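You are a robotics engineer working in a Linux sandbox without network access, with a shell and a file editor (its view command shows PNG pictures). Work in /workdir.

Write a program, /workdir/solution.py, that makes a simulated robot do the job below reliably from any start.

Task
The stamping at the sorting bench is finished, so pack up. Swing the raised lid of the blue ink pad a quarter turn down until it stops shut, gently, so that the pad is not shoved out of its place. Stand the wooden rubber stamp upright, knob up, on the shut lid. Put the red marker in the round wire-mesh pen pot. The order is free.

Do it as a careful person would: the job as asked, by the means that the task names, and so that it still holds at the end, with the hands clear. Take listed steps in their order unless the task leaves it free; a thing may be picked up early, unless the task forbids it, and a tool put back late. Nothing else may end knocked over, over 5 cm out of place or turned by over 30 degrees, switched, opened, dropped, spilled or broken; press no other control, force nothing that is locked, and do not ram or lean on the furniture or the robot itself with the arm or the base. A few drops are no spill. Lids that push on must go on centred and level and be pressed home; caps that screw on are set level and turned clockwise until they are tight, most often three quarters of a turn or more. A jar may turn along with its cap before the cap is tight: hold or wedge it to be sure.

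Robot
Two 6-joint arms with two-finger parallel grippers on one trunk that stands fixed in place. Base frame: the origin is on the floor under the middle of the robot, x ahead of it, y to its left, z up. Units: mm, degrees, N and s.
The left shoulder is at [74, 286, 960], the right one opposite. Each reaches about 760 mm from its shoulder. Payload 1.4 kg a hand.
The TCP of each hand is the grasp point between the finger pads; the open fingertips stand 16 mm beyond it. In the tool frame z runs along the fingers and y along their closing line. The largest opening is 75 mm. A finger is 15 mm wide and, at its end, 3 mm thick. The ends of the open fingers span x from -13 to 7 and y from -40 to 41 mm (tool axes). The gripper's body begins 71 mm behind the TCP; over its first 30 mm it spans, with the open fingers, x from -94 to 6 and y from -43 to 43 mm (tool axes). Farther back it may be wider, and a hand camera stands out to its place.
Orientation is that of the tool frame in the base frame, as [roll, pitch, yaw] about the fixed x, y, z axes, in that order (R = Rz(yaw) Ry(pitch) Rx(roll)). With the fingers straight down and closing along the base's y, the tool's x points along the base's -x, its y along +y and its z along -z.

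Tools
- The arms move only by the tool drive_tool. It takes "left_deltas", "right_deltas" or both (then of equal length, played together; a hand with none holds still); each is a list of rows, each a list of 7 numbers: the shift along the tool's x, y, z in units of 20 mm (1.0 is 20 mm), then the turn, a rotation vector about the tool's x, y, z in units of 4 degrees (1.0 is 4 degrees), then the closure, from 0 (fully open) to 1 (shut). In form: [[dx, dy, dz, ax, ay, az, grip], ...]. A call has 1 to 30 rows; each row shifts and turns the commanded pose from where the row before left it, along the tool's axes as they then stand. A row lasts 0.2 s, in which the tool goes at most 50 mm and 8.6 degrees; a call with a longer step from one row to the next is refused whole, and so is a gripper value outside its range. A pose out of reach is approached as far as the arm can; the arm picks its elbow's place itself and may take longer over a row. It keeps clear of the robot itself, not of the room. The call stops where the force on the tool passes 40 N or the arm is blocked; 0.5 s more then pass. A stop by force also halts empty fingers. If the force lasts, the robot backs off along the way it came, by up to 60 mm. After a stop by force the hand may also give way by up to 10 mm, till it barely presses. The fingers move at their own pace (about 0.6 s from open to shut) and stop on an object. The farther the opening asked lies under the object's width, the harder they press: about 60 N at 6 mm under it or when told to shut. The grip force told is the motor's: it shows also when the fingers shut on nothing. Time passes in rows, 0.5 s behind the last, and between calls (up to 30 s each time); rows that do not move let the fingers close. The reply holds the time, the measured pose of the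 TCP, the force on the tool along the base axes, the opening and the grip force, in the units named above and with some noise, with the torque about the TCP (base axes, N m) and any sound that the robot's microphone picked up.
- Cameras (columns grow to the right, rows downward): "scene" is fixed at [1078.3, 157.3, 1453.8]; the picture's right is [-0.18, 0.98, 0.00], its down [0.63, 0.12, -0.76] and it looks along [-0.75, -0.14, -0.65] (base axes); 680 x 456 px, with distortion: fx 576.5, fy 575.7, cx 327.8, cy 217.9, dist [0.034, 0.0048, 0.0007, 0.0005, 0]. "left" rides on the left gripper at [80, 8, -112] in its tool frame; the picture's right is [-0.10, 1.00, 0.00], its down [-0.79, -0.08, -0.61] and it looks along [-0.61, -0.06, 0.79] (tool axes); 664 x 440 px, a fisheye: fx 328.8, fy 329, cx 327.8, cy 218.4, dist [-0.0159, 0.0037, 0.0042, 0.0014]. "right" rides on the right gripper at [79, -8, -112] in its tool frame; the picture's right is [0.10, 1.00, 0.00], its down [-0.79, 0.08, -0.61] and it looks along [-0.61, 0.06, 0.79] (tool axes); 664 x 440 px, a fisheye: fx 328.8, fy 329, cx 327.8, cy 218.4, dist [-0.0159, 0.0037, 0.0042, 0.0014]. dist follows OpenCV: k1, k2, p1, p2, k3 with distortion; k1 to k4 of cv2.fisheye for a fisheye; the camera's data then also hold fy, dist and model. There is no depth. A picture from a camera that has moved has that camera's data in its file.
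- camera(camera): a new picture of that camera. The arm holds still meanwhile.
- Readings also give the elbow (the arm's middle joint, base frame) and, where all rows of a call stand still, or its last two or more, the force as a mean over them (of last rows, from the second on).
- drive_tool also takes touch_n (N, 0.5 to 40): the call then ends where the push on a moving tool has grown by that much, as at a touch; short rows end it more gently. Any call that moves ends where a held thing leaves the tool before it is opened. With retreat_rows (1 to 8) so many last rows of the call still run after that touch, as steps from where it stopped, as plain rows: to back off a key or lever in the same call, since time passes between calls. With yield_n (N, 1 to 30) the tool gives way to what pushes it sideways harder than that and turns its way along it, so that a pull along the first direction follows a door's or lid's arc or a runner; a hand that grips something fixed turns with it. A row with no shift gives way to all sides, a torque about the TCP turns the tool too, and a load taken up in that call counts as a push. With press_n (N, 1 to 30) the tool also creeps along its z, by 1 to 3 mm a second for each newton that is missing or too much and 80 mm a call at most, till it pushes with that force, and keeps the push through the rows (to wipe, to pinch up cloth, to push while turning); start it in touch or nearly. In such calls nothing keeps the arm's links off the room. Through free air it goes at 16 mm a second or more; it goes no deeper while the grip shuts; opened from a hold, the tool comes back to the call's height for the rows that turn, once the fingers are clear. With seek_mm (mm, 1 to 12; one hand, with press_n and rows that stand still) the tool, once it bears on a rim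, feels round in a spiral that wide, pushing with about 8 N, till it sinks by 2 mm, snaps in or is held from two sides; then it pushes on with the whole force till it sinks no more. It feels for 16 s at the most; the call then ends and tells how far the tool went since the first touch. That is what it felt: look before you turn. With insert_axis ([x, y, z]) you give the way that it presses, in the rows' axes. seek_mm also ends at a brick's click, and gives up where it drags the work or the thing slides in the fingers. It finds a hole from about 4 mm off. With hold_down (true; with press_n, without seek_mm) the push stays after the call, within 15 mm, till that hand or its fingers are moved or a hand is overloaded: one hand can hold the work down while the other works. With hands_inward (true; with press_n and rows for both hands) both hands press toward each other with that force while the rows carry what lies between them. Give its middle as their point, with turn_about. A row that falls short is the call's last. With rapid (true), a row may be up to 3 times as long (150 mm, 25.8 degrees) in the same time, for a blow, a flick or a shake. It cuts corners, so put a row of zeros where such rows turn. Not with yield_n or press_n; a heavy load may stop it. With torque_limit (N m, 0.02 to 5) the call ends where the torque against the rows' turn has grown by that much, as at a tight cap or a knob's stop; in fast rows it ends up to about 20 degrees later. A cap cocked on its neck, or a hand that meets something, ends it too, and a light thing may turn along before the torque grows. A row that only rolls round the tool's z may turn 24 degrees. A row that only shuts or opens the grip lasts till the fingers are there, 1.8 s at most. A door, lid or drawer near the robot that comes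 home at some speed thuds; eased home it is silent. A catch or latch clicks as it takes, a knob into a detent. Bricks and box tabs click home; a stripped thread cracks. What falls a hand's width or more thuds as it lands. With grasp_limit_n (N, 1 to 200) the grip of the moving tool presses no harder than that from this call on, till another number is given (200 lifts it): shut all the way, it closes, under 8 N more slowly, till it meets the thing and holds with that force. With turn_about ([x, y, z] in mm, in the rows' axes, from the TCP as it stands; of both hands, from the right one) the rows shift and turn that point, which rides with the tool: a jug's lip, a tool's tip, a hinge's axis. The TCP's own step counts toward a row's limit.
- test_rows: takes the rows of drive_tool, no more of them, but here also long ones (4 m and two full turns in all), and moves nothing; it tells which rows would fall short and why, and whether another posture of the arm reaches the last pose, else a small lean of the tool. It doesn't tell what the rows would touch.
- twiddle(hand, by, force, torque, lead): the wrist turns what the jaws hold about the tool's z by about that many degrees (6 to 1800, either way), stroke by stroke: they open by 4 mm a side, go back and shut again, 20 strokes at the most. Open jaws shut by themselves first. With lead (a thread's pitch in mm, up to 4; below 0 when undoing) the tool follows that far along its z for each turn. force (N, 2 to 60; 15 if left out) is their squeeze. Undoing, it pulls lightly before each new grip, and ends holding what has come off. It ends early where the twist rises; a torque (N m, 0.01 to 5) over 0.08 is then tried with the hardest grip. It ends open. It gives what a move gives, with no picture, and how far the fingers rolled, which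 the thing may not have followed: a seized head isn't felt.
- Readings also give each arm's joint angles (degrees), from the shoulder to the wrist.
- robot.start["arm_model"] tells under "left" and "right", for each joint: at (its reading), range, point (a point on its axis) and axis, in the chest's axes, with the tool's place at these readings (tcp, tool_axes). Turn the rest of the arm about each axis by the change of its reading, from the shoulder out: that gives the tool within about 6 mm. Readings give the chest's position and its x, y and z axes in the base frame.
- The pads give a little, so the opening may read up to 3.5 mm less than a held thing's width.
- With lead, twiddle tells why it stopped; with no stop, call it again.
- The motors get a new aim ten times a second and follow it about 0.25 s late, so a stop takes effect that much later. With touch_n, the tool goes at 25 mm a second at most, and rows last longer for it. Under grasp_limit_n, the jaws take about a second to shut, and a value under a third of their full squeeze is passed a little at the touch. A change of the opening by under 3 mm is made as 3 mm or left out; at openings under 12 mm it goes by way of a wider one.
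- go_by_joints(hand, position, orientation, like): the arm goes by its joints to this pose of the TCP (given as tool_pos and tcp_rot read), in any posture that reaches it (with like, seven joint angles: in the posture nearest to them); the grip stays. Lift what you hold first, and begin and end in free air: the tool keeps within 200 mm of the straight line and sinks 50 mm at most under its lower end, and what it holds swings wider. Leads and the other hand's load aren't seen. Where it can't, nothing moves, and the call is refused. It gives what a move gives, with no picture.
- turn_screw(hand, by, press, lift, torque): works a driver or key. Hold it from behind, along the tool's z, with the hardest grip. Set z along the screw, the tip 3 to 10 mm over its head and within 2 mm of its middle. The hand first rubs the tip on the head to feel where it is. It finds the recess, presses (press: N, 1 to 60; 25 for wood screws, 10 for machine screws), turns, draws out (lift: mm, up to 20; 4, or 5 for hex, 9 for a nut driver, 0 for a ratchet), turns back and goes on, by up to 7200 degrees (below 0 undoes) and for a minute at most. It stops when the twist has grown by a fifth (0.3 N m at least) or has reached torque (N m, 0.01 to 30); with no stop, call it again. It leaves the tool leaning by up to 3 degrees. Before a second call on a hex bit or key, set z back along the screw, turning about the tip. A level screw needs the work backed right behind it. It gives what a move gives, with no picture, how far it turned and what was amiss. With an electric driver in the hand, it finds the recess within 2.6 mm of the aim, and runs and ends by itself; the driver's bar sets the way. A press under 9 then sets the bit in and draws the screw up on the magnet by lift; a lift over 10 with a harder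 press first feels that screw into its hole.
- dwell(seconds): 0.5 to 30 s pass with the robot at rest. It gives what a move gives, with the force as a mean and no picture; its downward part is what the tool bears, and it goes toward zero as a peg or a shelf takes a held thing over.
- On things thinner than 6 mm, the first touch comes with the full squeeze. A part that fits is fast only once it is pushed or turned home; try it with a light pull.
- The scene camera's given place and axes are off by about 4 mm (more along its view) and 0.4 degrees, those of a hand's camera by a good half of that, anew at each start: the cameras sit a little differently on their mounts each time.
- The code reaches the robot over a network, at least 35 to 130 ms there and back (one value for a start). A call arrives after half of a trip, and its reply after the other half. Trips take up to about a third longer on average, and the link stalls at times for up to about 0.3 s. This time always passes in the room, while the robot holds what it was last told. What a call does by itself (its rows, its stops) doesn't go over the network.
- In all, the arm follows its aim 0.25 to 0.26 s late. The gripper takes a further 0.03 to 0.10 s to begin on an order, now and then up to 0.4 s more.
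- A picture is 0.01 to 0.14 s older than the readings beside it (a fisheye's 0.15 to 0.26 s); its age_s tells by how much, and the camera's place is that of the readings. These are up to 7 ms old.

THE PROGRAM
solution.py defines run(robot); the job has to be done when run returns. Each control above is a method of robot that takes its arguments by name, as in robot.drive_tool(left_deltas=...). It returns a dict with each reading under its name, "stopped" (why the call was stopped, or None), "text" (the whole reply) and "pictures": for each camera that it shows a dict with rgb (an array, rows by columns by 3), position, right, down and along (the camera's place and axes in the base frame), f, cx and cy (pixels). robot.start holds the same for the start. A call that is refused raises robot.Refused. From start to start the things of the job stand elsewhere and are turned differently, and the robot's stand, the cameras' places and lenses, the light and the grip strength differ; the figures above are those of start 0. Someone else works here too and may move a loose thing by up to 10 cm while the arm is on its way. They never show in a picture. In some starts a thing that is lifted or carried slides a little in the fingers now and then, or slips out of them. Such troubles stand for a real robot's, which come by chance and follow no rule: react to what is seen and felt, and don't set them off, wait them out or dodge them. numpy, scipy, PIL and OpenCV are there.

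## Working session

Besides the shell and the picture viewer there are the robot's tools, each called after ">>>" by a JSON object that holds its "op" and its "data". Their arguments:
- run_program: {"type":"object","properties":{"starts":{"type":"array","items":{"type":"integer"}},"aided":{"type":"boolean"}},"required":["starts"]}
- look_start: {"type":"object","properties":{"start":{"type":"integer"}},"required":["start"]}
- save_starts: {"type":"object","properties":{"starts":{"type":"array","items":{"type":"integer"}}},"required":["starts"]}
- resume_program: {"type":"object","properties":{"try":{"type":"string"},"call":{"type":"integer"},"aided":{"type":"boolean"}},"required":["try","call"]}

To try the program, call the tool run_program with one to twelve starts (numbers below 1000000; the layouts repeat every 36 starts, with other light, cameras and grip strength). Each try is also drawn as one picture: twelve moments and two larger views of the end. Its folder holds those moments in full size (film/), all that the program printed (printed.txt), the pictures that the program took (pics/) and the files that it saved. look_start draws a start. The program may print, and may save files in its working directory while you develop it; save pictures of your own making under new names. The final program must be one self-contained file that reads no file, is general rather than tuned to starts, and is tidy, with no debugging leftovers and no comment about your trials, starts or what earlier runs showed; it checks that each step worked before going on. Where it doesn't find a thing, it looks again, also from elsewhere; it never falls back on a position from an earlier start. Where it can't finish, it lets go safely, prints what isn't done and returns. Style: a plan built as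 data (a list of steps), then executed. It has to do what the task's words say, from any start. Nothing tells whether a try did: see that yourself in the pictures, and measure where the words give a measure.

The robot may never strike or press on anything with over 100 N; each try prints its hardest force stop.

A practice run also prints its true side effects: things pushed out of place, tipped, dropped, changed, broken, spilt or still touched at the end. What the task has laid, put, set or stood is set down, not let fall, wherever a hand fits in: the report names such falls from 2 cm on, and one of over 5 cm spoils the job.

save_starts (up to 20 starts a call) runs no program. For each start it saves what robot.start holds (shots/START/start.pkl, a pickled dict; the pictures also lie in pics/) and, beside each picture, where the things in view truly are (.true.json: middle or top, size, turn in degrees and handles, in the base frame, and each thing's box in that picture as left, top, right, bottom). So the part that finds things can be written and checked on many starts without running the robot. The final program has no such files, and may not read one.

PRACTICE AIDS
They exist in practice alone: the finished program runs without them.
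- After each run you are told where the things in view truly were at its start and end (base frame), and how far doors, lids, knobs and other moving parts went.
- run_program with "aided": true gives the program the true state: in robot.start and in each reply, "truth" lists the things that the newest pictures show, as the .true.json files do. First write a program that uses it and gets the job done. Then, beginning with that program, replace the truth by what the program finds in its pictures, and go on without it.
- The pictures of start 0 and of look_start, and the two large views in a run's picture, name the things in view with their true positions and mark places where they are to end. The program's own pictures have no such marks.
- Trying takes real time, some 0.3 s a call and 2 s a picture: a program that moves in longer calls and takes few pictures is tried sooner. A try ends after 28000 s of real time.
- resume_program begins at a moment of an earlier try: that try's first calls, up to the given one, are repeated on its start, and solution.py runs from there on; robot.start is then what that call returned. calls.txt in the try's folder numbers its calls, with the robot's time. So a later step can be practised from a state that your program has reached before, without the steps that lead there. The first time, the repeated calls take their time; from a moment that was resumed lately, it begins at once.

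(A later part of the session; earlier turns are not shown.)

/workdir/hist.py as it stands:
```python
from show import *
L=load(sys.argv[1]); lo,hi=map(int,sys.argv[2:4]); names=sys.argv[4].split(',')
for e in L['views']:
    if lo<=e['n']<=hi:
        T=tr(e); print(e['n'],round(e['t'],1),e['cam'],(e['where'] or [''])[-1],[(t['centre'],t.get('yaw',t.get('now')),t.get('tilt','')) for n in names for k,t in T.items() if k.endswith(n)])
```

>>> {"op": "run_program", "data": {"starts": [3000,3001,3002,3003,3004,3005,3006,3007,3008,3009,3010,3021], "aided": true}}

```text
start 3000: the program ran to its end; ended at 283 s after 158 calls; force stops 0; side effects: none; picture: runs/093_start3000/film.png
truly, at the start (base frame, mm): ink pad lid middle [595.0, -142.0, 764.0], turned to 85.0 degrees (shut 0.0, open 180.0); rubber stamp middle [469.0, -380.0, 759.0], turned -21.0 degrees; ink pad middle [607.0, -105.0, 726.0], turned 161.0 degrees; red marker middle [565.0, 5.0, 727.0], turned -90.0 degrees; pen pot middle [434.0, 108.0, 769.0], turned 10.0 degrees
truly, at the end (base frame, mm): ink pad lid middle [607.0, -105.0, 733.0], turned to -0.0 degrees (shut 0.0, open 180.0); rubber stamp middle [612.0, -108.0, 775.0], turned -36.0 degrees; ink pad middle [607.0, -105.0, 726.0], turned 161.0 degrees; red marker middle [408.0, 104.0, 810.0], turned 29.0 degrees; pen pot middle [434.0, 108.0, 769.0], turned 11.0 degrees
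truly, parts that move: ink pad lid turns from 0 (shut) to 180 (open) degrees: 85 at the start, -0 to 85 on the way, -0 at the end; large catalogue cover turns from 0 (shut) to 178 (open) degrees: -0 at the start, -0 to -0 on the way, -0 at the end
#158 t283 All done.

start 3001: the program ran to its end; ended at 257 s after 149 calls; force stops 0; side effects: none; picture: runs/093_start3001/film.png
truly, at the start (base frame, mm): ink pad lid middle [202.0, -490.0, 764.0], turned to 85.0 degrees (shut 0.0, open 180.0); rubber stamp middle [139.0, -519.0, 759.0], turned -116.0 degrees; ink pad middle [223.0, -457.0, 726.0], turned 147.0 degrees; red marker middle [403.0, -325.0, 727.0], turned -135.0 degrees; pen pot middle [467.0, -70.0, 769.0], turned 7.0 degrees; marker cap middle [450.0, -372.0, 727.0], turned -135.0 degrees; oblong clear tub middle [523.0, -536.0, 754.0], turned -137.0 degrees
truly, at the end (base frame, mm): ink pad lid middle [316.0, -432.0, 733.0], turned to -0.0 degrees (shut 0.0, open 180.0); rubber stamp middle [317.0, -432.0, 775.0], turned -33.0 degrees; ink pad middle [316.0, -432.0, 726.0], turned 146.0 degrees; red marker middle [462.0, -96.0, 812.0], turned 105.0 degrees; pen pot middle [467.0, -70.0, 769.0], turned 7.0 degrees; oblong transfer offcut middle [335.0, -727.0, 725.0], its own corners [[342.0, -698.0, 724.0], [307.0, -736.0, 724.0], [327.0, -755.0, 724.0], [363.0, -717.0, 724.0]], 100% lying open; cut-out transfer middle [363.0, -731.0, 725.0], its own corners [[361.0, -695.0, 724.0], [327.0, -730.0, 726.0], [376.0, -753.0, 724.0], [385.0, -744.0, 724.0]], 100% lying open; oblong clear tub middle [523.0, -536.0, 754.0], turned -137.0 degrees; pointed transfer offcut middle [337.0, -776.0, 724.0], its own corners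 [[333.0, -758.0, 724.0], [333.0, -758.0, 724.0], [335.0, -792.0, 724.0], [352.0, -779.0, 724.0]], 100% lying open
truly, parts that move: ink pad lid turns from 0 (shut) to 180 (open) degrees: 85 at the start, -0 to 85 on the way, -0 at the end; large catalogue cover turns from 0 (shut) to 178 (open) degrees: -0 at the start, -0 to -0 on the way, -0 at the end
#149 t257 All done.

start 3002: the program ran to its end; ended at 499 s after 249 calls; force stops 0; side effects: ink pad was pushed out of place; picture: runs/093_start3002/film.png
truly, at the start (base frame, mm): ink pad lid middle [537.0, -284.0, 764.0], turned to 85.0 degrees (shut 0.0, open 180.0); rubber stamp middle [377.0, -172.0, 759.0], turned 3.0 degrees; ink pad middle [538.0, -245.0, 726.0], turned 179.0 degrees; red marker middle [515.0, 55.0, 727.0], turned -90.0 degrees; pen pot middle [356.0, 122.0, 769.0], turned -130.0 degrees; marker cap middle [581.0, 55.0, 727.0], turned -90.0 degrees
truly, at the end (base frame, mm): ink pad lid middle [512.0, -187.0, 733.0], turned to -0.0 degrees (shut 0.0, open 180.0); rubber stamp middle [516.0, -188.0, 775.0], turned 12.0 degrees; ink pad middle [512.0, -187.0, 726.0], turned -169.0 degrees; red marker middle [360.0, 147.0, 810.0], turned -86.0 degrees; pen pot middle [356.0, 122.0, 769.0], turned -130.0 degrees
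truly, parts that move: ink pad lid turns from 0 (shut) to 180 (open) degrees: 85 at the start, -0 to 180 on the way, -0 at the end; large catalogue cover turns from 0 (shut) to 178 (open) degrees: -0 at the start, -0 to -0 on the way, -0 at the end
#19 t50 setback: the ink pad is not where it was
#25 t92 setback: the lid is not seen to be shut
#90 t242 setback: there is no free way to take hold of the lid
#91 t242 setback: there is no free way to take hold of the lid
#92 t242 setback: there is no free way to take hold of the lid
#249 t499 All done.

start 3003: the program ran to its end; ended at 241 s after 135 calls; force stops 0; side effects: none; picture: runs/093_start3003/film.png
truly, at the start (base frame, mm): ink pad lid middle [357.0, -416.0, 764.0], turned to 85.0 degrees (shut 0.0, open 180.0); rubber stamp middle [265.0, -460.0, 759.0], turned 74.0 degrees; ink pad middle [353.0, -377.0, 726.0], turned -173.0 degrees; red marker middle [438.0, -289.0, 727.0], turned -135.0 degrees; pen pot middle [499.0, -8.0, 769.0], turned -156.0 degrees; marker cap middle [485.0, -337.0, 727.0], turned -135.0 degrees; oblong clear tub middle [559.0, -501.0, 754.0], turned -137.0 degrees
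truly, at the end (base frame, mm): ink pad lid middle [353.0, -377.0, 733.0], turned to -0.0 degrees (shut 0.0, open 180.0); rubber stamp middle [352.0, -378.0, 775.0], turned 8.0 degrees; ink pad middle [353.0, -377.0, 726.0], turned -173.0 degrees; red marker middle [483.0, 2.0, 803.0], turned 72.0 degrees; pen pot middle [499.0, -8.0, 769.0], turned -156.0 degrees; oblong transfer offcut middle [370.0, -691.0, 725.0], its own corners [[377.0, -663.0, 724.0], [342.0, -701.0, 724.0], [362.0, -720.0, 724.0], [398.0, -682.0, 724.0]], 100% lying open; cut-out transfer middle [398.0, -696.0, 725.0], its own corners [[397.0, -659.0, 724.0], [362.0, -695.0, 726.0], [412.0, -718.0, 724.0], [420.0, -709.0, 724.0]], 100% lying open; pointed transfer offcut middle [372.0, -740.0, 724.0], its own corners [[368.0, -723.0, 724.0], [368.0, -723.0, 724.0], [371.0, -756.0, 724.0], [388.0, -744.0, 724.0]], 100% lying open; oblong clear tub middle [559.0, -501.0, 754.0], turned -137.0 degrees; blank grey slip middle [212.0, -838.0, 731.0], its own corners [[223.0, -810.0, 730.0], [186.0, -852.0, 730.0], [201.0, -866.0, 730.0], [239.0, -825.0, 729.0]], 100% lying open
truly, parts that move: ink pad lid turns from 0 (shut) to 180 (open) degrees: 85 at the start, -0 to 85 on the way, -0 at the end
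#135 t240 All done.

start 3004: the program ran to its end; ended at 249 s after 139 calls; force stops 0; side effects: none; picture: runs/093_start3004/film.png
truly, at the start (base frame, mm): ink pad lid middle [546.0, -148.0, 764.0], turned to 85.0 degrees (shut 0.0, open 180.0); rubber stamp middle [427.0, -262.0, 759.0], turned 146.0 degrees; ink pad middle [572.0, -119.0, 726.0], turned 138.0 degrees; red marker middle [565.0, 55.0, 727.0], turned -90.0 degrees; pen pot middle [448.0, 184.0, 769.0], turned -180.0 degrees
truly, at the end (base frame, mm): ink pad lid middle [573.0, -119.0, 733.0], turned to -0.0 degrees (shut 0.0, open 180.0); rubber stamp middle [578.0, -123.0, 775.0], turned 138.0 degrees; ink pad middle [573.0, -119.0, 726.0], turned 138.0 degrees; red marker middle [454.0, 180.0, 814.0], turned -84.0 degrees; pen pot middle [448.0, 184.0, 769.0], turned -180.0 degrees
truly, parts that move: ink pad lid turns from 0 (shut) to 180 (open) degrees: 85 at the start, -0 to 85 on the way, -0 at the end
#139 t249 All done.

start 3005: the program ran to its end; ended at 278 s after 146 calls; force stops 0; side effects: none; picture: runs/093_start3005/film.png
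truly, at the start (base frame, mm): ink pad lid middle [438.0, -139.0, 764.0], turned to 85.0 degrees (shut 0.0, open 180.0); rubber stamp middle [366.0, -25.0, 759.0], turned 109.0 degrees; ink pad middle [475.0, -128.0, 726.0], turned 107.0 degrees; red marker middle [515.0, 105.0, 727.0], turned -90.0 degrees; pen pot middle [559.0, 280.0, 769.0], turned -1.0 degrees; marker cap middle [582.0, 105.0, 727.0], turned -90.0 degrees
truly, at the end (base frame, mm): ink pad lid middle [476.0, -128.0, 733.0], turned to -0.0 degrees (shut 0.0, open 180.0); rubber stamp middle [481.0, -129.0, 775.0], turned 106.0 degrees; ink pad middle [476.0, -128.0, 726.0], turned 107.0 degrees; red marker middle [547.0, 266.0, 803.0], turned 30.0 degrees; pen pot middle [559.0, 280.0, 769.0], turned -1.0 degrees
truly, parts that move: ink pad lid turns from 0 (shut) to 180 (open) degrees: 85 at the start, -0 to 85 on the way, -0 at the end
#146 t278 All done.

start 3006: the program ran to its end; ended at 290 s after 148 calls; force stops 0; side effects: none; picture: runs/093_start3006/film.png
truly, at the start (base frame, mm): ink pad lid middle [468.0, -172.0, 764.0], turned to 85.0 degrees (shut 0.0, open 180.0); rubber stamp middle [332.0, -325.0, 759.0], turned -75.0 degrees; ink pad middle [429.0, -174.0, 726.0], turned -87.0 degrees; red marker middle [465.0, 5.0, 727.0], turned -90.0 degrees; pen pot middle [350.0, 139.0, 769.0], turned -155.0 degrees; marker cap middle [531.0, 5.0, 727.0], turned -90.0 degrees
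truly, at the end (base frame, mm): ink pad lid middle [429.0, -174.0, 733.0], turned to -0.0 degrees (shut 0.0, open 180.0); rubber stamp middle [434.0, -187.0, 775.0], turned -86.0 degrees; ink pad middle [429.0, -174.0, 726.0], turned -87.0 degrees; red marker middle [359.0, 156.0, 804.0], turned -120.0 degrees; pen pot middle [350.0, 139.0, 769.0], turned -155.0 degrees
truly, parts that move: ink pad lid turns from 0 (shut) to 180 (open) degrees: 85 at the start, -0 to 85 on the way, -0 at the end
#148 t290 All done.

start 3007: the program ran to its end; ended at 474 s after 202 calls; force stops 0; side effects: none; picture: runs/093_start3007/film.png
truly, at the start (base frame, mm): ink pad lid middle [500.0, -94.0, 764.0], turned to 85.0 degrees (shut 0.0, open 180.0); rubber stamp middle [351.0, -317.0, 759.0], turned 153.0 degrees; ink pad middle [500.0, -133.0, 726.0], turned 0.0 degrees; red marker middle [515.0, 55.0, 727.0], turned -90.0 degrees; pen pot middle [347.0, 146.0, 769.0], turned 17.0 degrees; marker cap middle [581.0, 55.0, 727.0], turned -90.0 degrees
truly, at the end (base frame, mm): ink pad lid middle [500.0, -134.0, 733.0], turned to -0.0 degrees (shut 0.0, open 180.0); rubber stamp middle [502.0, -133.0, 775.0], turned -180.0 degrees; ink pad middle [500.0, -134.0, 726.0], turned 0.0 degrees; red marker middle [353.0, 164.0, 803.0], turned -86.0 degrees; pen pot middle [347.0, 146.0, 769.0], turned 17.0 degrees
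truly, parts that move: ink pad lid turns from 0 (shut) to 180 (open) degrees: 85 at the start, -0 to 85 on the way, -0 at the end; large catalogue cover turns from 0 (shut) to 178 (open) degrees: -0 at the start, -0 to -0 on the way, -0 at the end
#31 t108 setback: the ink pad is not where it was
#40 t185 setback: the lid is not seen to be shut
#202 t474 All done.

start 3008: the program ran to its end; ended at 265 s after 146 calls; force stops 0; side effects: none; picture: runs/093_start3008/film.png
truly, at the start (base frame, mm): ink pad lid middle [297.0, -400.0, 764.0], turned to 85.0 degrees (shut 0.0, open 180.0); rubber stamp middle [166.0, -522.0, 759.0], turned 46.0 degrees; ink pad middle [277.0, -433.0, 726.0], turned -32.0 degrees; red marker middle [403.0, -325.0, 727.0], turned -135.0 degrees; pen pot middle [453.0, -42.0, 769.0], turned -102.0 degrees; marker cap middle [450.0, -372.0, 727.0], turned -135.0 degrees; oblong clear tub middle [523.0, -536.0, 754.0], turned -137.0 degrees
truly, at the end (base frame, mm): ink pad lid middle [276.0, -434.0, 733.0], turned to -0.0 degrees (shut 0.0, open 180.0); rubber stamp middle [278.0, -435.0, 775.0], turned 133.0 degrees; ink pad middle [276.0, -434.0, 726.0], turned -32.0 degrees; red marker middle [445.0, -38.0, 814.0], turned 98.0 degrees; pen pot middle [453.0, -42.0, 769.0], turned -102.0 degrees; oblong transfer offcut middle [335.0, -727.0, 725.0], its own corners [[342.0, -698.0, 724.0], [307.0, -736.0, 724.0], [327.0, -755.0, 724.0], [363.0, -717.0, 724.0]], 100% lying open; cut-out transfer middle [363.0, -731.0, 725.0], its own corners [[361.0, -695.0, 724.0], [327.0, -730.0, 726.0], [376.0, -753.0, 724.0], [385.0, -744.0, 724.0]], 100% lying open; oblong clear tub middle [523.0, -536.0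, 754.0], turned -137.0 degrees; pointed transfer offcut middle [337.0, -776.0, 724.0], its own corners [[333.0, -758.0, 724.0], [333.0, -758.0, 724.0], [335.0, -792.0, 724.0], [352.0, -779.0, 724.0]], 100% lying open
truly, parts that move: ink pad lid turns from 0 (shut) to 180 (open) degrees: 85 at the start, -0 to 85 on the way, -0 at the end; large catalogue cover turns from 0 (shut) to 178 (open) degrees: -0 at the start, -0 to -0 on the way, -0 at the end
#146 t265 All done.

start 3009: the program ran to its end; ended at 256 s after 140 calls; force stops 0; side effects: none; picture: runs/093_start3009/film.png
truly, at the start (base frame, mm): ink pad lid middle [560.0, -74.0, 764.0], turned to 85.0 degrees (shut 0.0, open 180.0); rubber stamp middle [536.0, -239.0, 759.0], turned -96.0 degrees; ink pad middle [584.0, -43.0, 726.0], turned 142.0 degrees; red marker middle [565.0, 55.0, 727.0], turned -90.0 degrees; pen pot middle [476.0, 330.0, 769.0], turned -85.0 degrees
truly, at the end (base frame, mm): ink pad lid middle [585.0, -43.0, 733.0], turned to -0.0 degrees (shut 0.0, open 180.0); rubber stamp middle [586.0, -38.0, 775.0], turned -60.0 degrees; ink pad middle [585.0, -43.0, 726.0], turned 142.0 degrees; red marker middle [473.0, 332.0, 814.0], turned 63.0 degrees; pen pot middle [476.0, 330.0, 769.0], turned -85.0 degrees; marker cap middle [472.0, 332.0, 747.0], turned 63.0 degrees
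truly, parts that move: ink pad lid turns from 0 (shut) to 180 (open) degrees: 85 at the start, -0 to 85 on the way, -0 at the end; large catalogue cover turns from 0 (shut) to 178 (open) degrees: -0 at the start, -0 to -0 on the way, -0 at the end
#140 t256 All done.

start 3010: the program ran to its end; ended at 270 s after 153 calls; force stops 0; side effects: none; picture: runs/093_start3010/film.png
truly, at the start (base frame, mm): ink pad lid middle [560.0, -45.0, 764.0], turned to 85.0 degrees (shut 0.0, open 180.0); rubber stamp middle [377.0, -84.0, 759.0], turned 128.0 degrees; ink pad middle [537.0, -14.0, 726.0], turned -143.0 degrees; red marker middle [515.0, 105.0, 727.0], turned -90.0 degrees; pen pot middle [496.0, 242.0, 769.0], turned 57.0 degrees; marker cap middle [581.0, 105.0, 727.0], turned -90.0 degrees
truly, at the end (base frame, mm): ink pad lid middle [537.0, -14.0, 733.0], turned to -0.0 degrees (shut 0.0, open 180.0); rubber stamp middle [536.0, -5.0, 775.0], turned 50.0 degrees; ink pad middle [537.0, -14.0, 726.0], turned -143.0 degrees; red marker middle [490.0, 267.0, 810.0], turned -70.0 degrees; pen pot middle [496.0, 242.0, 769.0], turned 57.0 degrees
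truly, parts that move: ink pad lid turns from 0 (shut) to 180 (open) degrees: 85 at the start, -0 to 85 on the way, -0 at the end
#153 t270 All done.

start 3021: the program ran to its end; ended at 268 s after 148 calls; force stops 0; side effects: none; picture: runs/093_start3021/film.png
truly, at the start (base frame, mm): ink pad lid middle [430.0, -164.0, 764.0], turned to 85.0 degrees (shut 0.0, open 180.0); rubber stamp middle [419.0, -333.0, 759.0], turned 10.0 degrees; ink pad middle [445.0, -128.0, 726.0], turned 157.0 degrees; red marker middle [515.0, 5.0, 727.0], turned -90.0 degrees; pen pot middle [502.0, 137.0, 769.0], turned 18.0 degrees; marker cap middle [581.0, 5.0, 727.0], turned -90.0 degrees
truly, at the end (base frame, mm): ink pad lid middle [447.0, -127.0, 733.0], turned to -0.0 degrees (shut 0.0, open 180.0); rubber stamp middle [446.0, -126.0, 775.0], turned 7.0 degrees; ink pad middle [447.0, -127.0, 726.0], turned 157.0 degrees; red marker middle [471.0, 187.0, 814.0], turned -78.0 degrees; pen pot middle [473.0, 191.0, 769.0], turned 18.0 degrees
truly, parts that move: ink pad lid turns from 0 (shut) to 180 (open) degrees: 85 at the start, -0 to 85 on the way, -0 at the end
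#148 t267 All done.
```

```bash
cd /workdir; export OMP_NUM_THREADS=1 OPENBLAS_NUM_THREADS=1; python hist.py 093:3002 0 130 pad,lid | cut -c1-220 | head -90
```

```text
2 6.8 scene locate [([538.0, -245.0, 726.0], 179.0, 0), ([537.0, -284.0, 764.0], 85.0, '')]
4 24.2 scene glance [([538.0, -245.0, 726.0], 179.0, 0), ([537.0, -284.0, 764.0], 85.0, '')]
5 24.2 right look [([538.0, -245.0, 726.0], 179.0, 0), ([537.0, -284.0, 764.0], 85.0, '')]
7 32.5 scene glance [([538.0, -245.0, 726.0], 179.0, 0), ([537.0, -284.0, 764.0], 85.0, '')]
8 32.5 right confirm [([538.0, -245.0, 726.0], 179.0, 0), ([537.0, -284.0, 764.0], 85.0, '')]
11 40.4 scene glance [([538.0, -245.0, 726.0], 179.0, 0), ([537.0, -284.0, 764.0], 85.0, '')]
12 40.4 right confirm [([538.0, -245.0, 726.0], 179.0, 0), ([537.0, -284.0, 764.0], 85.0, '')]
18 49.5 scene glance [([472.0, -191.0, 726.0], -164.0, 0), ([491.0, -261.0, 723.0], 180.0, '')]
19 49.5 right confirm [([472.0, -191.0, 726.0], -164.0, 0), ([491.0, -261.0, 723.0], 180.0, '')]
22 63.2 scene locate [([472.0, -191.0, 726.0], -164.0, 0), ([491.0, -261.0, 723.0], 180.0, '')]
24 91.7 scene glance [([472.0, -191.0, 726.0], -164.0, 0), ([491.0, -261.0, 723.0], 180.0, '')]
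25 91.7 right look [([472.0, -191.0, 726.0], -164.0, 0), ([491.0, -261.0, 723.0], 180.0, '')]
26 91.7 scene glance [([472.0, -191.0, 726.0], -164.0, 0), ([491.0, -261.0, 723.0], 180.0, '')]
28 105.9 scene pad_home [([472.0, -191.0, 726.0], -164.0, 0), ([491.0, -261.0, 723.0], 180.0, '')]
30 121.8 scene glance [([472.0, -191.0, 726.0], -164.0, 0), ([491.0, -261.0, 723.0], 180.0, '')]
31 121.8 right look [([472.0, -191.0, 726.0], -164.0, 0), ([491.0, -261.0, 723.0], 180.0, '')]
34 140.7 scene glance [([472.0, -191.0, 726.0], -164.0, 0), ([491.0, -261.0, 723.0], 180.0, '')]
35 140.7 right confirm [([472.0, -191.0, 726.0], -164.0, 0), ([491.0, -261.0, 723.0], 180.0, '')]
37 146.3 scene glance [([472.0, -191.0, 726.0], -164.0, 0), ([491.0, -261.0, 723.0], 180.0, '')]
38 146.3 right confirm [([472.0, -191.0, 726.0], -164.0, 0), ([491.0, -261.0, 723.0], 180.0, '')]
57 176.6 scene pad_home [([492.0, -187.0, 726.0], 154.0, 0), ([459.0, -253.0, 723.0], 180.0, '')]
60 188.6 scene glance [([492.0, -187.0, 726.0], 154.0, 0), ([459.0, -253.0, 723.0], 180.0, '')]
61 188.6 right look [([492.0, -187.0, 726.0], 154.0, 0), ([459.0, -253.0, 723.0], 180.0, '')]
64 199.2 scene glance [([492.0, -187.0, 726.0], 154.0, 0), ([459.0, -253.0, 723.0], 180.0, '')]
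65 199.2 right confirm [([492.0, -187.0, 726.0], 154.0, 0), ([459.0, -253.0, 723.0], 180.0, '')]
68 204.6 scene glance [([492.0, -187.0, 726.0], 154.0, 0), ([459.0, -253.0, 723.0], 180.0, '')]
69 204.6 right confirm [([492.0, -187.0, 726.0], 154.0, 0), ([459.0, -253.0, 723.0], 180.0, '')]
90 241.6 scene pad_home [([512.0, -187.0, 726.0], -170.0, 0), ([518.0, -220.0, 764.0], 77.6, '')]
91 241.6 scene pad_home [([512.0, -187.0, 726.0], -170.0, 0), ([518.0, -220.0, 764.0], 77.6, '')]
92 241.6 scene pad_home [([512.0, -187.0, 726.0], -170.0, 0), ([518.0, -220.0, 764.0], 77.6, '')]
94 250.4 scene glance [([512.0, -187.0, 726.0], -170.0, 0), ([518.0, -220.0, 764.0], 77.6, '')]
95 250.4 right look [([512.0, -187.0, 726.0], -170.0, 0), ([518.0, -220.0, 764.0], 77.6, '')]
97 258.6 scene glance [([512.0, -187.0, 726.0], -170.0, 0), ([518.0, -220.0, 764.0], 77.6, '')]
98 258.6 right confirm [([512.0, -187.0, 726.0], -170.0, 0), ([518.0, -220.0, 764.0], 77.6, '')]
101 265.5 scene glance [([512.0, -187.0, 726.0], -170.0, 0), ([518.0, -220.0, 764.0], 77.6, '')]
102 265.5 right confirm [([512.0, -187.0, 726.0], -170.0, 0), ([518.0, -220.0, 764.0], 77.6, '')]
105 271.3 scene glance [([512.0, -187.0, 726.0], -170.0, 0), ([518.0, -220.0, 764.0], 77.6, '')]
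106 271.3 right confirm [([512.0, -187.0, 726.0], -170.0, 0), ([518.0, -220.0, 764.0], 77.6, '')]
116 291.1 scene glance [([512.0, -187.0, 726.0], -169.0, 0), ([512.0, -187.0, 733.0], -0.0, '')]
118 297.9 scene glance [([512.0, -187.0, 726.0], -169.0, 0), ([512.0, -187.0, 733.0], -0.0, '')]
119 297.9 right look [([512.0, -187.0, 726.0], -169.0, 0), ([512.0, -187.0, 733.0], -0.0, '')]
120 297.9 scene glance [([512.0, -187.0, 726.0], -169.0, 0), ([512.0, -187.0, 733.0], -0.0, '')]
123 314.7 scene glance [([512.0, -187.0, 726.0], -169.0, 0), ([512.0, -187.0, 733.0], -0.0, ''), ([742.0, 278.0, 732.0], -90.0, 0)]
124 314.7 left look [([512.0, -187.0, 726.0], -169.0, 0), ([512.0, -187.0, 733.0], -0.0, ''), ([742.0, 278.0, 732.0], -90.0, 0)]
127 320.5 scene glance [([512.0, -187.0, 726.0], -169.0, 0), ([512.0, -187.0, 733.0], -0.0, ''), ([742.0, 278.0, 732.0], -90.0, 0)]
128 320.5 left confirm [([512.0, -187.0, 726.0], -169.0, 0), ([512.0, -187.0, 733.0], -0.0, ''), ([742.0, 278.0, 732.0], -90.0, 0)]
```

```bash
cd /workdir; cat src/f_job.py
```

```text
# ---------------------------------------------------------------- the job

class Job:
    def __init__(self, robot):
        self.robot, self.things, self.missed, self.glanced = robot, Things(), {}, {}
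        self.forms = {shape.name: [shape] for shape in (OPEN_PAD, POT, MARKER, STAMP)}
        self.arms = [Arm(robot, side) for side in ("left", "right")]
        self.arm, self.pad_place, scene = self.arms[0], None, robot.start["pictures"]["scene"]
        self.gains = {arm.side: Lens(arm.picture, arm.camera).white_balance(PALM_FACE, PALM_TINT) for arm in self.arms}
        self.gains["scene"] = Lens(scene, camera_pose(scene)).white_balance(CROSSBEAM_TOP, CROSSBEAM_TINT)

    # ---- moving about

    def planner(self):
        """For the working arm, which also has to mind the other one unless that is parked."""
        others = [ball for arm in self.arms if arm is not self.arm and not arm.parked for ball in arm.balls()]
        return Planner(self.arm, self.things, others)

    def travel(self, target, opening=OPEN):
        arm = self.arm
        opening, speed = (arm.opening, 22) if arm.load else (opening, 35)
        if opening < arm.opening:
            arm.grip(opening, 3)
        arm.follow(arm.as_read(self.planner().route(target, max(opening, arm.width))), speed, opening)

    def retire(self, arm):
        self.arm = arm
        self.withdraw()
        self.travel(arm.home, arm.opening)

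    def park(self):
        """Both arms go home. Where one is stuck, the other makes room first."""
        for arm in 2 * sorted(self.arms, key=lambda arm: arm is not self.arm):
            if not arm.parked:
                self.do([(Job.retire, arm)])
        if not all(arm.parked for arm in self.arms):
            raise Setback("the hands are not clear of the bench")

    def take_turn(self, arm):
        """Only one arm at a time is over the bench."""
        if not all(other.parked for other in self.arms if other is not arm):
            self.park()
        self.arm = arm

    def choose_arm(self, plan, what):
        """Give the turn to the arm that has the better plan, and tell that plan."""
        *details, arm = cheapest([(*plan(Planner(arm, self.things)), arm) for arm in self.arms], what)
        self.take_turn(arm)
        return details

    def withdraw(self):
        """Straight up, until hand and load are clear of everything."""
        arm = self.arm
        if arm.pressing:
            arm.relax()
        poses = arm.pose.shifted(np.outer(range(0, 161, 20), Z))
        costs = self.planner().strain(poses, arm.width if arm.load else OPEN, (), arm.load)
        rise = np.argmin(np.maximum(costs + BARRED * (poses.at[:, 2] < BENCH_Z + 120), 4))
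        if rise:
            arm.line(poses[rise].shifted(12 * Z), 12)

    def face(self, name, near):
        """Go to where, close to a pose, the hand's camera sees a thing well."""
        self.travel(*cheapest([self.planner().vantage(near, self.things[name])], f"see the {name}"))

    def overlook(self, thing, height, swing=0):
        """Take either empty hand to where it looks down on a thing."""
        plans = []
        for arm, pitch in product(self.arms, (0, 20, 40)):
            axes = hand_axes(heading_of(thing.place - arm.base) + swing, pitch)
            cost, pose = Planner(arm, self.things).vantage(Pose([*thing.place[:2], BENCH_Z + height], axes), thing)
            plans.append((cost + pitch / 30 + 3 * (arm is not self.arm), arm, pose))
        arm, pose = cheapest(plans, f"see the {thing.shape.name}")
        self.take_turn(arm)
        self.travel(pose)

    # ---- looking

    def view(self, arm=None):
        """A picture from the scene camera or a hand's. The hand's also shows how its load sits."""
        camera = arm.side if arm else "scene"
        picture = self.robot.camera(camera=camera)["pictures"][camera]
        view = View({**picture, "rgb": np.minimum(picture["rgb"] * self.gains[camera], 255)})
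        if arm:
            arm.reading = view.camera @ arm.camera.inverse()
            view.mount(arm)
            view.blind = arm.lens(arm.width).blind
            if arm.load:
                arm.load = arm.load._replace(pose=view.find_held(arm.load.shape, arm.pose, arm.load.grasped))
                view.blind = arm.lens(arm.width, arm.load).blind
        for other in self.arms:
            if other is not arm:
                view.hide_balls(other.balls())
        return view

    def glance(self, but=None):
        """Note which things the scene camera plainly sees to have been moved, and tell their names.
        It need not agree with a hand's camera, as long as it agrees with its own earlier sighting."""
        view, moved = self.view(), []
        for name, old in self.things.items():
            new = name != but and view.find_again(old, [old.shape])
            if not new or new.matches(self.glanced.get(name, old), 15):
                continue
            if np.linalg.norm(new.place - old.place) < 35:
                if new.score > 1:
                    self.glanced[name] = new
            elif view.share_seen(old.shape, old.pose) > 0.7 or view.share_seen(new.shape, new.pose) > 0.9:
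                self.things[name] = self.glanced[name] = new
                moved.append(name)
        return moved

    def locate(self, *names):
        """Find the things whose places are not known: by the scene camera where it is sure, else by a search.
        Where a hand has just missed a thing, the search comes first."""
        lost = [name for name in names if self.forms[name] and not (name in self.things and self.things[name].score)]
        if not lost:
            self.glance()
            return
        self.park()
        for name in lost:
            self.things.pop(name, None)
        view = self.view()
        guesses = {name: view.find_any(self.forms[name], 400 * X, 750) for name in lost}
        sure = {name: found[0] for name, found in guesses.items() if found and found[0].score > 1.2}
        for name, found in sure.items():
            if not (name in self.missed and found.matches(self.missed[name], 40)):
                self.things[name] = self.glanced[name] = found
        for name in lost:
            if name not in self.things:
                self.search(name, guesses[name])
        self.things = Things({**sure, **self.things})

    def search(self, name, guesses):
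        """Look from above at the likely places, until two pictures from different sides agree on the thing."""
        places = [*guesses[:1], *filter(None, [self.missed.get(name)]), *self.things.values(), *guesses[1:4]]
        for swing in (0, 35, -35) * 3:
            if not places:
                break
            near = places.pop(0)
            if self.do([(Job.overlook, near, 190, swing)]):
                for found in self.view(self.arm).find_any(self.forms[name], near.place, 260)[:1]:
                    if found.score > 1 and any(found.matches(guess, 35) for guess in guesses):
                        self.things[name] = found
                        return
                    if found.score > 1:
                        guesses, places = [found, *guesses], [found, *places]

    def look(self, name):
        """Find a thing anew with the working hand's camera, and learn from it how the hand is held."""
        self.glance(but=name)
        old, view = self.things[name], self.view(self.arm)
        new = view.find_again(old, self.forms[name])
        if new is None or new.score < 0.45:
            self.lose(name)
        self.things[name] = new
        if new.shape is not old.shape:
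            raise Setback(f"the {name} is not as it was thought to be")
        self.arm.learn(new)
        view.mount(self.arm)
        self.note_neighbours(view, new)
        return view

    def note_neighbours(self, view, thing):
        """Narrow gaps are best judged within one picture."""
        for name, old in self.things.items():
            close = np.linalg.norm(old.place - thing.place) < old.shape.span + thing.shape.span + 20
            if close and old is not thing and view.share_seen(old.shape, old.pose) > 0.7:
                new = view.held_still().find_again(old, [old.shape])
                if new and new.score > 1:
                    self.things[name] = new

    def confirm(self, name):
        """A further look from where the hand is. The thing may be hidden or hard to make out from there."""
        if moved := self.glance(but=name):
            raise Setback(f"the {moved[0]} has been moved")
        view, old = self.view(self.arm), self.things[name]
        new, in_sight = view.find_again(old, [old.shape]), view.share_seen(old.shape, old.pose) > 0.55
        if new and not new.matches(old):
            self.things[name] = new
            raise Setback(f"the {name} has been moved")
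        if in_sight and not new and view.edge_evidence(old.shape, old.pose, 4) < 0.62:
            self.lose(name)
        if in_sight and new and new.score > 0.9 + np.linalg.norm(turn_vector(new.tilt)) / 8:
            self.things[name] = new
            self.arm.learn(new)

    def pad_home(self):
        """The pose that the pad had before it was first handled, in the frame that it has now.
        Both are best taken from the scene camera, whose errors are the same each time."""
        self.park()
        old = self.things[Pad.name]
        new = self.view().find_again(old, [old.shape])
        pose = new.pose if new and new.score > 0.9 and new.matches(old, 60) else old.pose
        self.pad_place = self.pad_place or pose
        return pose.inverse() @ self.pad_place

    def assume(self, shape):
        self.things[shape.name], self.forms[shape.name] = self.things[shape.name]._replace(shape=shape), [shape]

    def doubt_everything(self):
        self.things.update({name: thing._replace(score=0.0) for name, thing in self.things.items()})

    def lose(self, name):
        """Until it has been looked for, the hand still keeps clear of where it was."""
        self.missed[name] = self.things[name] = self.things[name]._replace(score=0.0)
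        raise Setback(f"the {name} is not where it was")

    # ---- handling

    def approach(self, name, grasp, opening):
        """Bring the open fingers round a thing, and see on the way that it stays where it is."""
        arm = self.arm
        self.travel(grasp().shifted(50 * Z), opening)
        self.confirm(name)
        arm.settle(grasp().shifted(27 * Z), 3)
        self.confirm(name)
        if grasp().at[2] - tip_depth(grasp().axes) > BENCH_Z + 5:
            arm.settle(grasp().shifted(14 * Z), 2)
            arm.settle(grasp(), 2)
        elif not -12 < arm.lower(grasp(), 12) < 12:
            raise Setback(f"the fingertips did not find the bench beside the {name}")

    def raise_lid(self):
        """A lid that has fallen flat open offers nothing to push on, so it is first stood up."""
        self.forms[Pad.name] = PAD_FORMS
        for plan in (Planner.raise_or_slide, Planner.raise_lid):
            if self.things[Pad.name].shape is FLAT_PAD:
                self.lead_pad(partial(plan, home=self.pad_home()))

    def restore_pad(self):
        """A pad that was slid or swivelled for that is put back as it lay."""
        for _ in range(3):
            handled = self.pad_place and self.things[Pad.name].shape is OPEN_PAD
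            if not handled or astray(home := self.pad_home()) < IN_PLACE:
                return
            self.attempt([(Job.lead_pad, partial(Planner.move_pad_home, home=home))])

    def lead_pad(self, plan):
        """Pinch the lid and lead it along a planned way.
        The pinch is light, except on a side wall, where the lid would sag about the fingers' closing line."""
        way, _, _ = self.choose_arm(plan, "take hold of the lid")
        arm = self.arm

        def path():
            return self.things[Pad.name].pose @ way

        self.face(Pad.name, path()[0].shifted(100 * Z))
        self.look(Pad.name)
        way, opening, goal = cheapest([plan(self.planner())], "take hold of the lid")
        self.approach(Pad.name, lambda: path()[0], opening)
        arm.relax()
        arm.shunned.append((arm.pose.axes, 4))
        try:
            arm.grip(0.0, 1, grasp_limit_n=FULL_GRIP if abs(way[0].axes[0, 1]) > 0.7 else 1)
            if not 1 < arm.width < 12:
                raise Setback(f"the grip on the lid is {arm.width} mm wide")
            arm.follow(arm.aim_for(path().shifted(arm.pose.at - path()[0].at)), 8)
            arm.relax()
            self.things[Pad.name] = goal._replace(pose=self.things[Pad.name].pose @ goal.pose)
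        finally:
            arm.grip(opening - 10, 1)
            arm.grip(opening - 10, 0, grasp_limit_n=FULL_GRIP)
            arm.line(arm.pose.backed(30), 8)
        self.withdraw()

    def shut_lid(self):
        """Draw the shut fingertips slowly over the hinge from behind the lid, then feel that it lies on the pad."""
        if self.things[Pad.name].shape is not OPEN_PAD:
            return
        stance, = self.choose_arm(Planner.push, "reach the lid")
        arm = self.arm

        def arc():
            return push_path(self.things[Pad.name].pose, stance, np.linspace(PUSH_START, 12, 24))

        self.face(Pad.name, arc()[0].shifted(90 * Z))
        self.look(Pad.name)
        stance, = cheapest([self.planner().push()], "reach the lid")
        self.face(Pad.name, arc()[0].shifted(55 * Z))
        self.confirm(Pad.name)
        self.travel(arc()[0].shifted(50 * Z), 0.0)
        self.confirm(Pad.name)
        arm.settle(arc()[0], 3)
        self.confirm(Pad.name)
        arm.follow(arm.aim_for(arc()), 5)
        pad = self.things[Pad.name] = self.things[Pad.name]._replace(shape=SHUT_PAD)
        arm.lower(push_path(pad.pose, stance, [0])[0], 6, push=0)
        arm.line(arm.pose.shifted(60 * Z))

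    def bring_near(self, errand):
        """Where neither hand can take a thing straight to its goal, first lay it somewhere better."""
        def least_cost(things):
            return min(Planner(arm, things).carry(errand)[0] for arm in self.arms)

        if least_cost(self.things) < BARRED:
            return
        origin = self.things[errand.name]
        goals, entries, cost = on_bench(self.things, origin, self.things[errand.target].place)
        cost += [least_cost(Things({**self.things, errand.name: origin._replace(pose=goal)})) for goal in goals]
        relay = errand._replace(target=BENCH, goals=lambda things: (goals, entries, cost))
        self.pick(relay)
        self.set_down(relay)
        self.locate(errand.name)

    def pick(self, errand):
        choice, _ = self.choose_arm(partial(Planner.carry, errand=errand), f"take the {errand.name}")
        arm, name = self.arm, errand.name

        def grasp():
            return errand.grasps(self.things[name].pose)[0][choice]

        self.face(name, grasp().shifted(100 * Z))
        self.look(name)
        choice, opening = cheapest([self.planner().carry(errand)], f"take the {name}")
        self.approach(name, grasp, opening)
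        held = grasp().inverse() @ self.things[name].pose
        self.confirm(name)
        arm.grip(0.0, 6)
        origin = self.missed[name] = self.things.pop(name)
        self.forms[name] = errand.forms
        if not errand.width[0] < arm.width < errand.width[1]:
            arm.grip(opening, 4)
            raise Setback(f"the grip on the {name} is {arm.width} mm wide")
        arm.load = Load(origin, held, held)
        arm.line(arm.pose.shifted(60 * Z), 10)

    def set_down(self, errand):
        arm, what = self.arm, f"set the {errand.name} down"

        def hand(stage):
            return errand.goals(self.things)[stage][choice] @ arm.load.pose.inverse()

        self.glance()
        choice, = cheapest([self.planner().set_down(errand, arm.load)], what)
        if errand.target != BENCH:
            self.face(errand.target, hand(ENTRY))
            self.look(errand.target)
            choice, = cheapest([self.planner().set_down(errand, arm.load, as_held=True)], what)
        self.travel(hand(ENTRY))
        if errand.target != BENCH:
            self.confirm(errand.target)
        arm.settle(hand(ENTRY), 4)
        leeway = 32 if errand.target == Pot.name else 18
        if not -leeway < arm.lower(hand(GOAL), leeway) < leeway:
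            raise Setback(f"the {errand.name} did not come to rest at the right height")
        if errand.target != BENCH:
            self.confirm(errand.target)
        self.let_go(errand.free)

    def let_go(self, opening):
        arm = self.arm
        arm.load = None
        arm.grip(arm.width + 3, 2)
        arm.grip(opening, 5)
        arm.line(arm.pose.backed(50), 10)
        arm.line(arm.pose.shifted(50 * Z), 20)

    def deliver(self):
        """Try once more to take the load where it belongs."""
        if self.arm.load:
            self.set_down(ERRANDS[self.arm.load.shape.name])

    def put_back(self):
        """Free the hand: set its load down on the bench, best where it lay."""
        if self.arm.load:
            origin = self.arm.load.origin
            goals = on_bench(self.things, origin, origin.place)
            self.set_down(ERRANDS[origin.shape.name]._replace(target=BENCH, goals=lambda things: goals))

    def put_down_here(self):
        """The last resort to free the hand: straight down until something bears the load."""
        arm = self.arm
        if arm.load:
            try:
                arm.lower(arm.pose.shifted((BENCH_Z - arm.pose.at[2]) * Z), 0)
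            finally:
                self.let_go(arm.width + 25)

    # ---- checking

    def check_lid(self):
        """From above, the lid's bright top shows where the felt was. Once shut, it stays so."""
        self.locate(Pad.name)
        self.overlook(self.things[Pad.name], 130)
        self.look(Pad.name)
        pad = self.things[Pad.name]
        if pad.shape is not SHUT_PAD or pad.score < 1.1:
            raise Setback("the lid is not seen to be shut")
        self.assume(SHUT_PAD)

    def require_shut_lid(self):
        if self.things[Pad.name].shape is not SHUT_PAD:
            raise Setback("the lid is not shut")

    def require_empty_pot(self):
        """The marker may stick out of the pot, until it has been found elsewhere."""
        if Marker.name not in self.things:
            raise Setback("the marker is not on the bench")
        self.assume(POT)

    def check_marker(self):
        """Its red barrel shows in the pot's mouth, and it isn't lying beside the pot. Then it is left alone."""
        for swing in (0, 40, -40) * (Marker.name not in self.things):
            self.assume(FULL_POT)
            self.overlook(self.things[Pot.name], 225, swing)
            view, pot = self.look(Pot.name), self.things[Pot.name]
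            if any(lying.score > 1 and not lying.overlaps(pot) for lying in view.find(MARKER, pot.place, 190)):
                break
            if view.area(RED, pot.pose.outer(ring(Pot.RADIUS, Pot.HEIGHT, 10)[0])) > 100:
                self.forms[Marker.name] = []
                return
        raise Setback("the marker is not in the pot")

    def check_stamp(self):
        """It stands upright, well inside the lid's edges."""
        for swing in (0, 40) * (Stamp.name not in self.things):
            pad = self.things[Pad.name]
            self.overlook(Sighting(STAMP_ON_LID, pad.pose @ STAMP_ON_LID.rest), 160, swing)
            view = self.view(self.arm)
            for stamp in view.find_any([STAMP_ON_LID, *STAMP_TO_LID.forms[1:]], pad.place, 130)[:1]:
                if stamp.shape is STAMP_ON_LID and stamp.score > 1:
                    view.hide_balls(carried(stamp.pose, Stamp.balls))
                    pad = view.find_again(pad, [SHUT_PAD])
                    if pad and np.all(abs(pad.pose.inner(stamp.pose.at)[:2]) < [32, 22]):
                        self.things[Stamp.name], self.things[Pad.name] = stamp, pad
                        return
        raise Setback("the stamp is not standing on the lid")

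    # ---- running a list of actions

    def do(self, actions):
        """Whether all actions went through."""
        try:
            for action, *arguments in actions:
                action(self, *arguments)
        except (Setback, self.robot.Refused) as setback:
            print(f"setback: {setback}")
            return False
        return True

    def attempt(self, actions):
        """The same, but after a setback the hand is left empty and clear."""
        if self.do(actions):
            return True
        self.arm.shunned.append((self.arm.pose.axes, 1))
        any(self.do(recovery) for recovery in RECOVERIES)
        return False

    def try_step(self, step):
        """Only the checks tell whether a step is done."""
        self.attempt(step.actions)
        return self.attempt(step.checks)


# ---------------------------------------------------------------- the plan

Step = namedtuple("Step", "title actions checks")
ROUNDS, TRIES = 3, 3
PLAN = [
    Step("shut the lid of the ink pad",
         actions=[(Job.locate, Pad.name, Pot.name, Marker.name, Stamp.name),
                  (Job.raise_lid,),
                  (Job.restore_pad,),
                  (Job.shut_lid,)],
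         checks=[(Job.check_lid,)]),
    Step("put the marker in the pen pot",
         actions=[(Job.locate, Pot.name, Marker.name),
                  (Job.require_empty_pot,),
                  (Job.bring_near, MARKER_TO_POT),
                  (Job.pick, MARKER_TO_POT),
                  (Job.set_down, MARKER_TO_POT)],
         checks=[(Job.check_marker,)]),
    Step("stand the stamp on the shut lid",
         actions=[(Job.locate, Pad.name, Stamp.name),
                  (Job.require_shut_lid,),
                  (Job.bring_near, STAMP_TO_LID),
                  (Job.pick, STAMP_TO_LID),
                  (Job.set_down, STAMP_TO_LID)],
         checks=[(Job.check_stamp,)]),
]
# After a setback, the first of these that goes through frees the hand.
RECOVERIES = [*2 * [[(Job.withdraw,), (Job.deliver,)]],
              *3 * [[(Job.withdraw,), (Job.put_back,)]],
              [(Job.put_down_here,)]]


def run(robot):
    """A step that fails is taken up afresh after the others, which may have cleared its way."""
    job, undone = Job(robot), PLAN
    for _ in range(ROUNDS):
        undone = [step for step in undone if not any(job.try_step(step) for _ in range(TRIES))]
        job.doubt_everything()
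    any(job.attempt([(Job.park,)]) for _ in range(3))
    print(f"Not done: {'; '.join(step.title for step in undone)}." if undone else "All done.")
```

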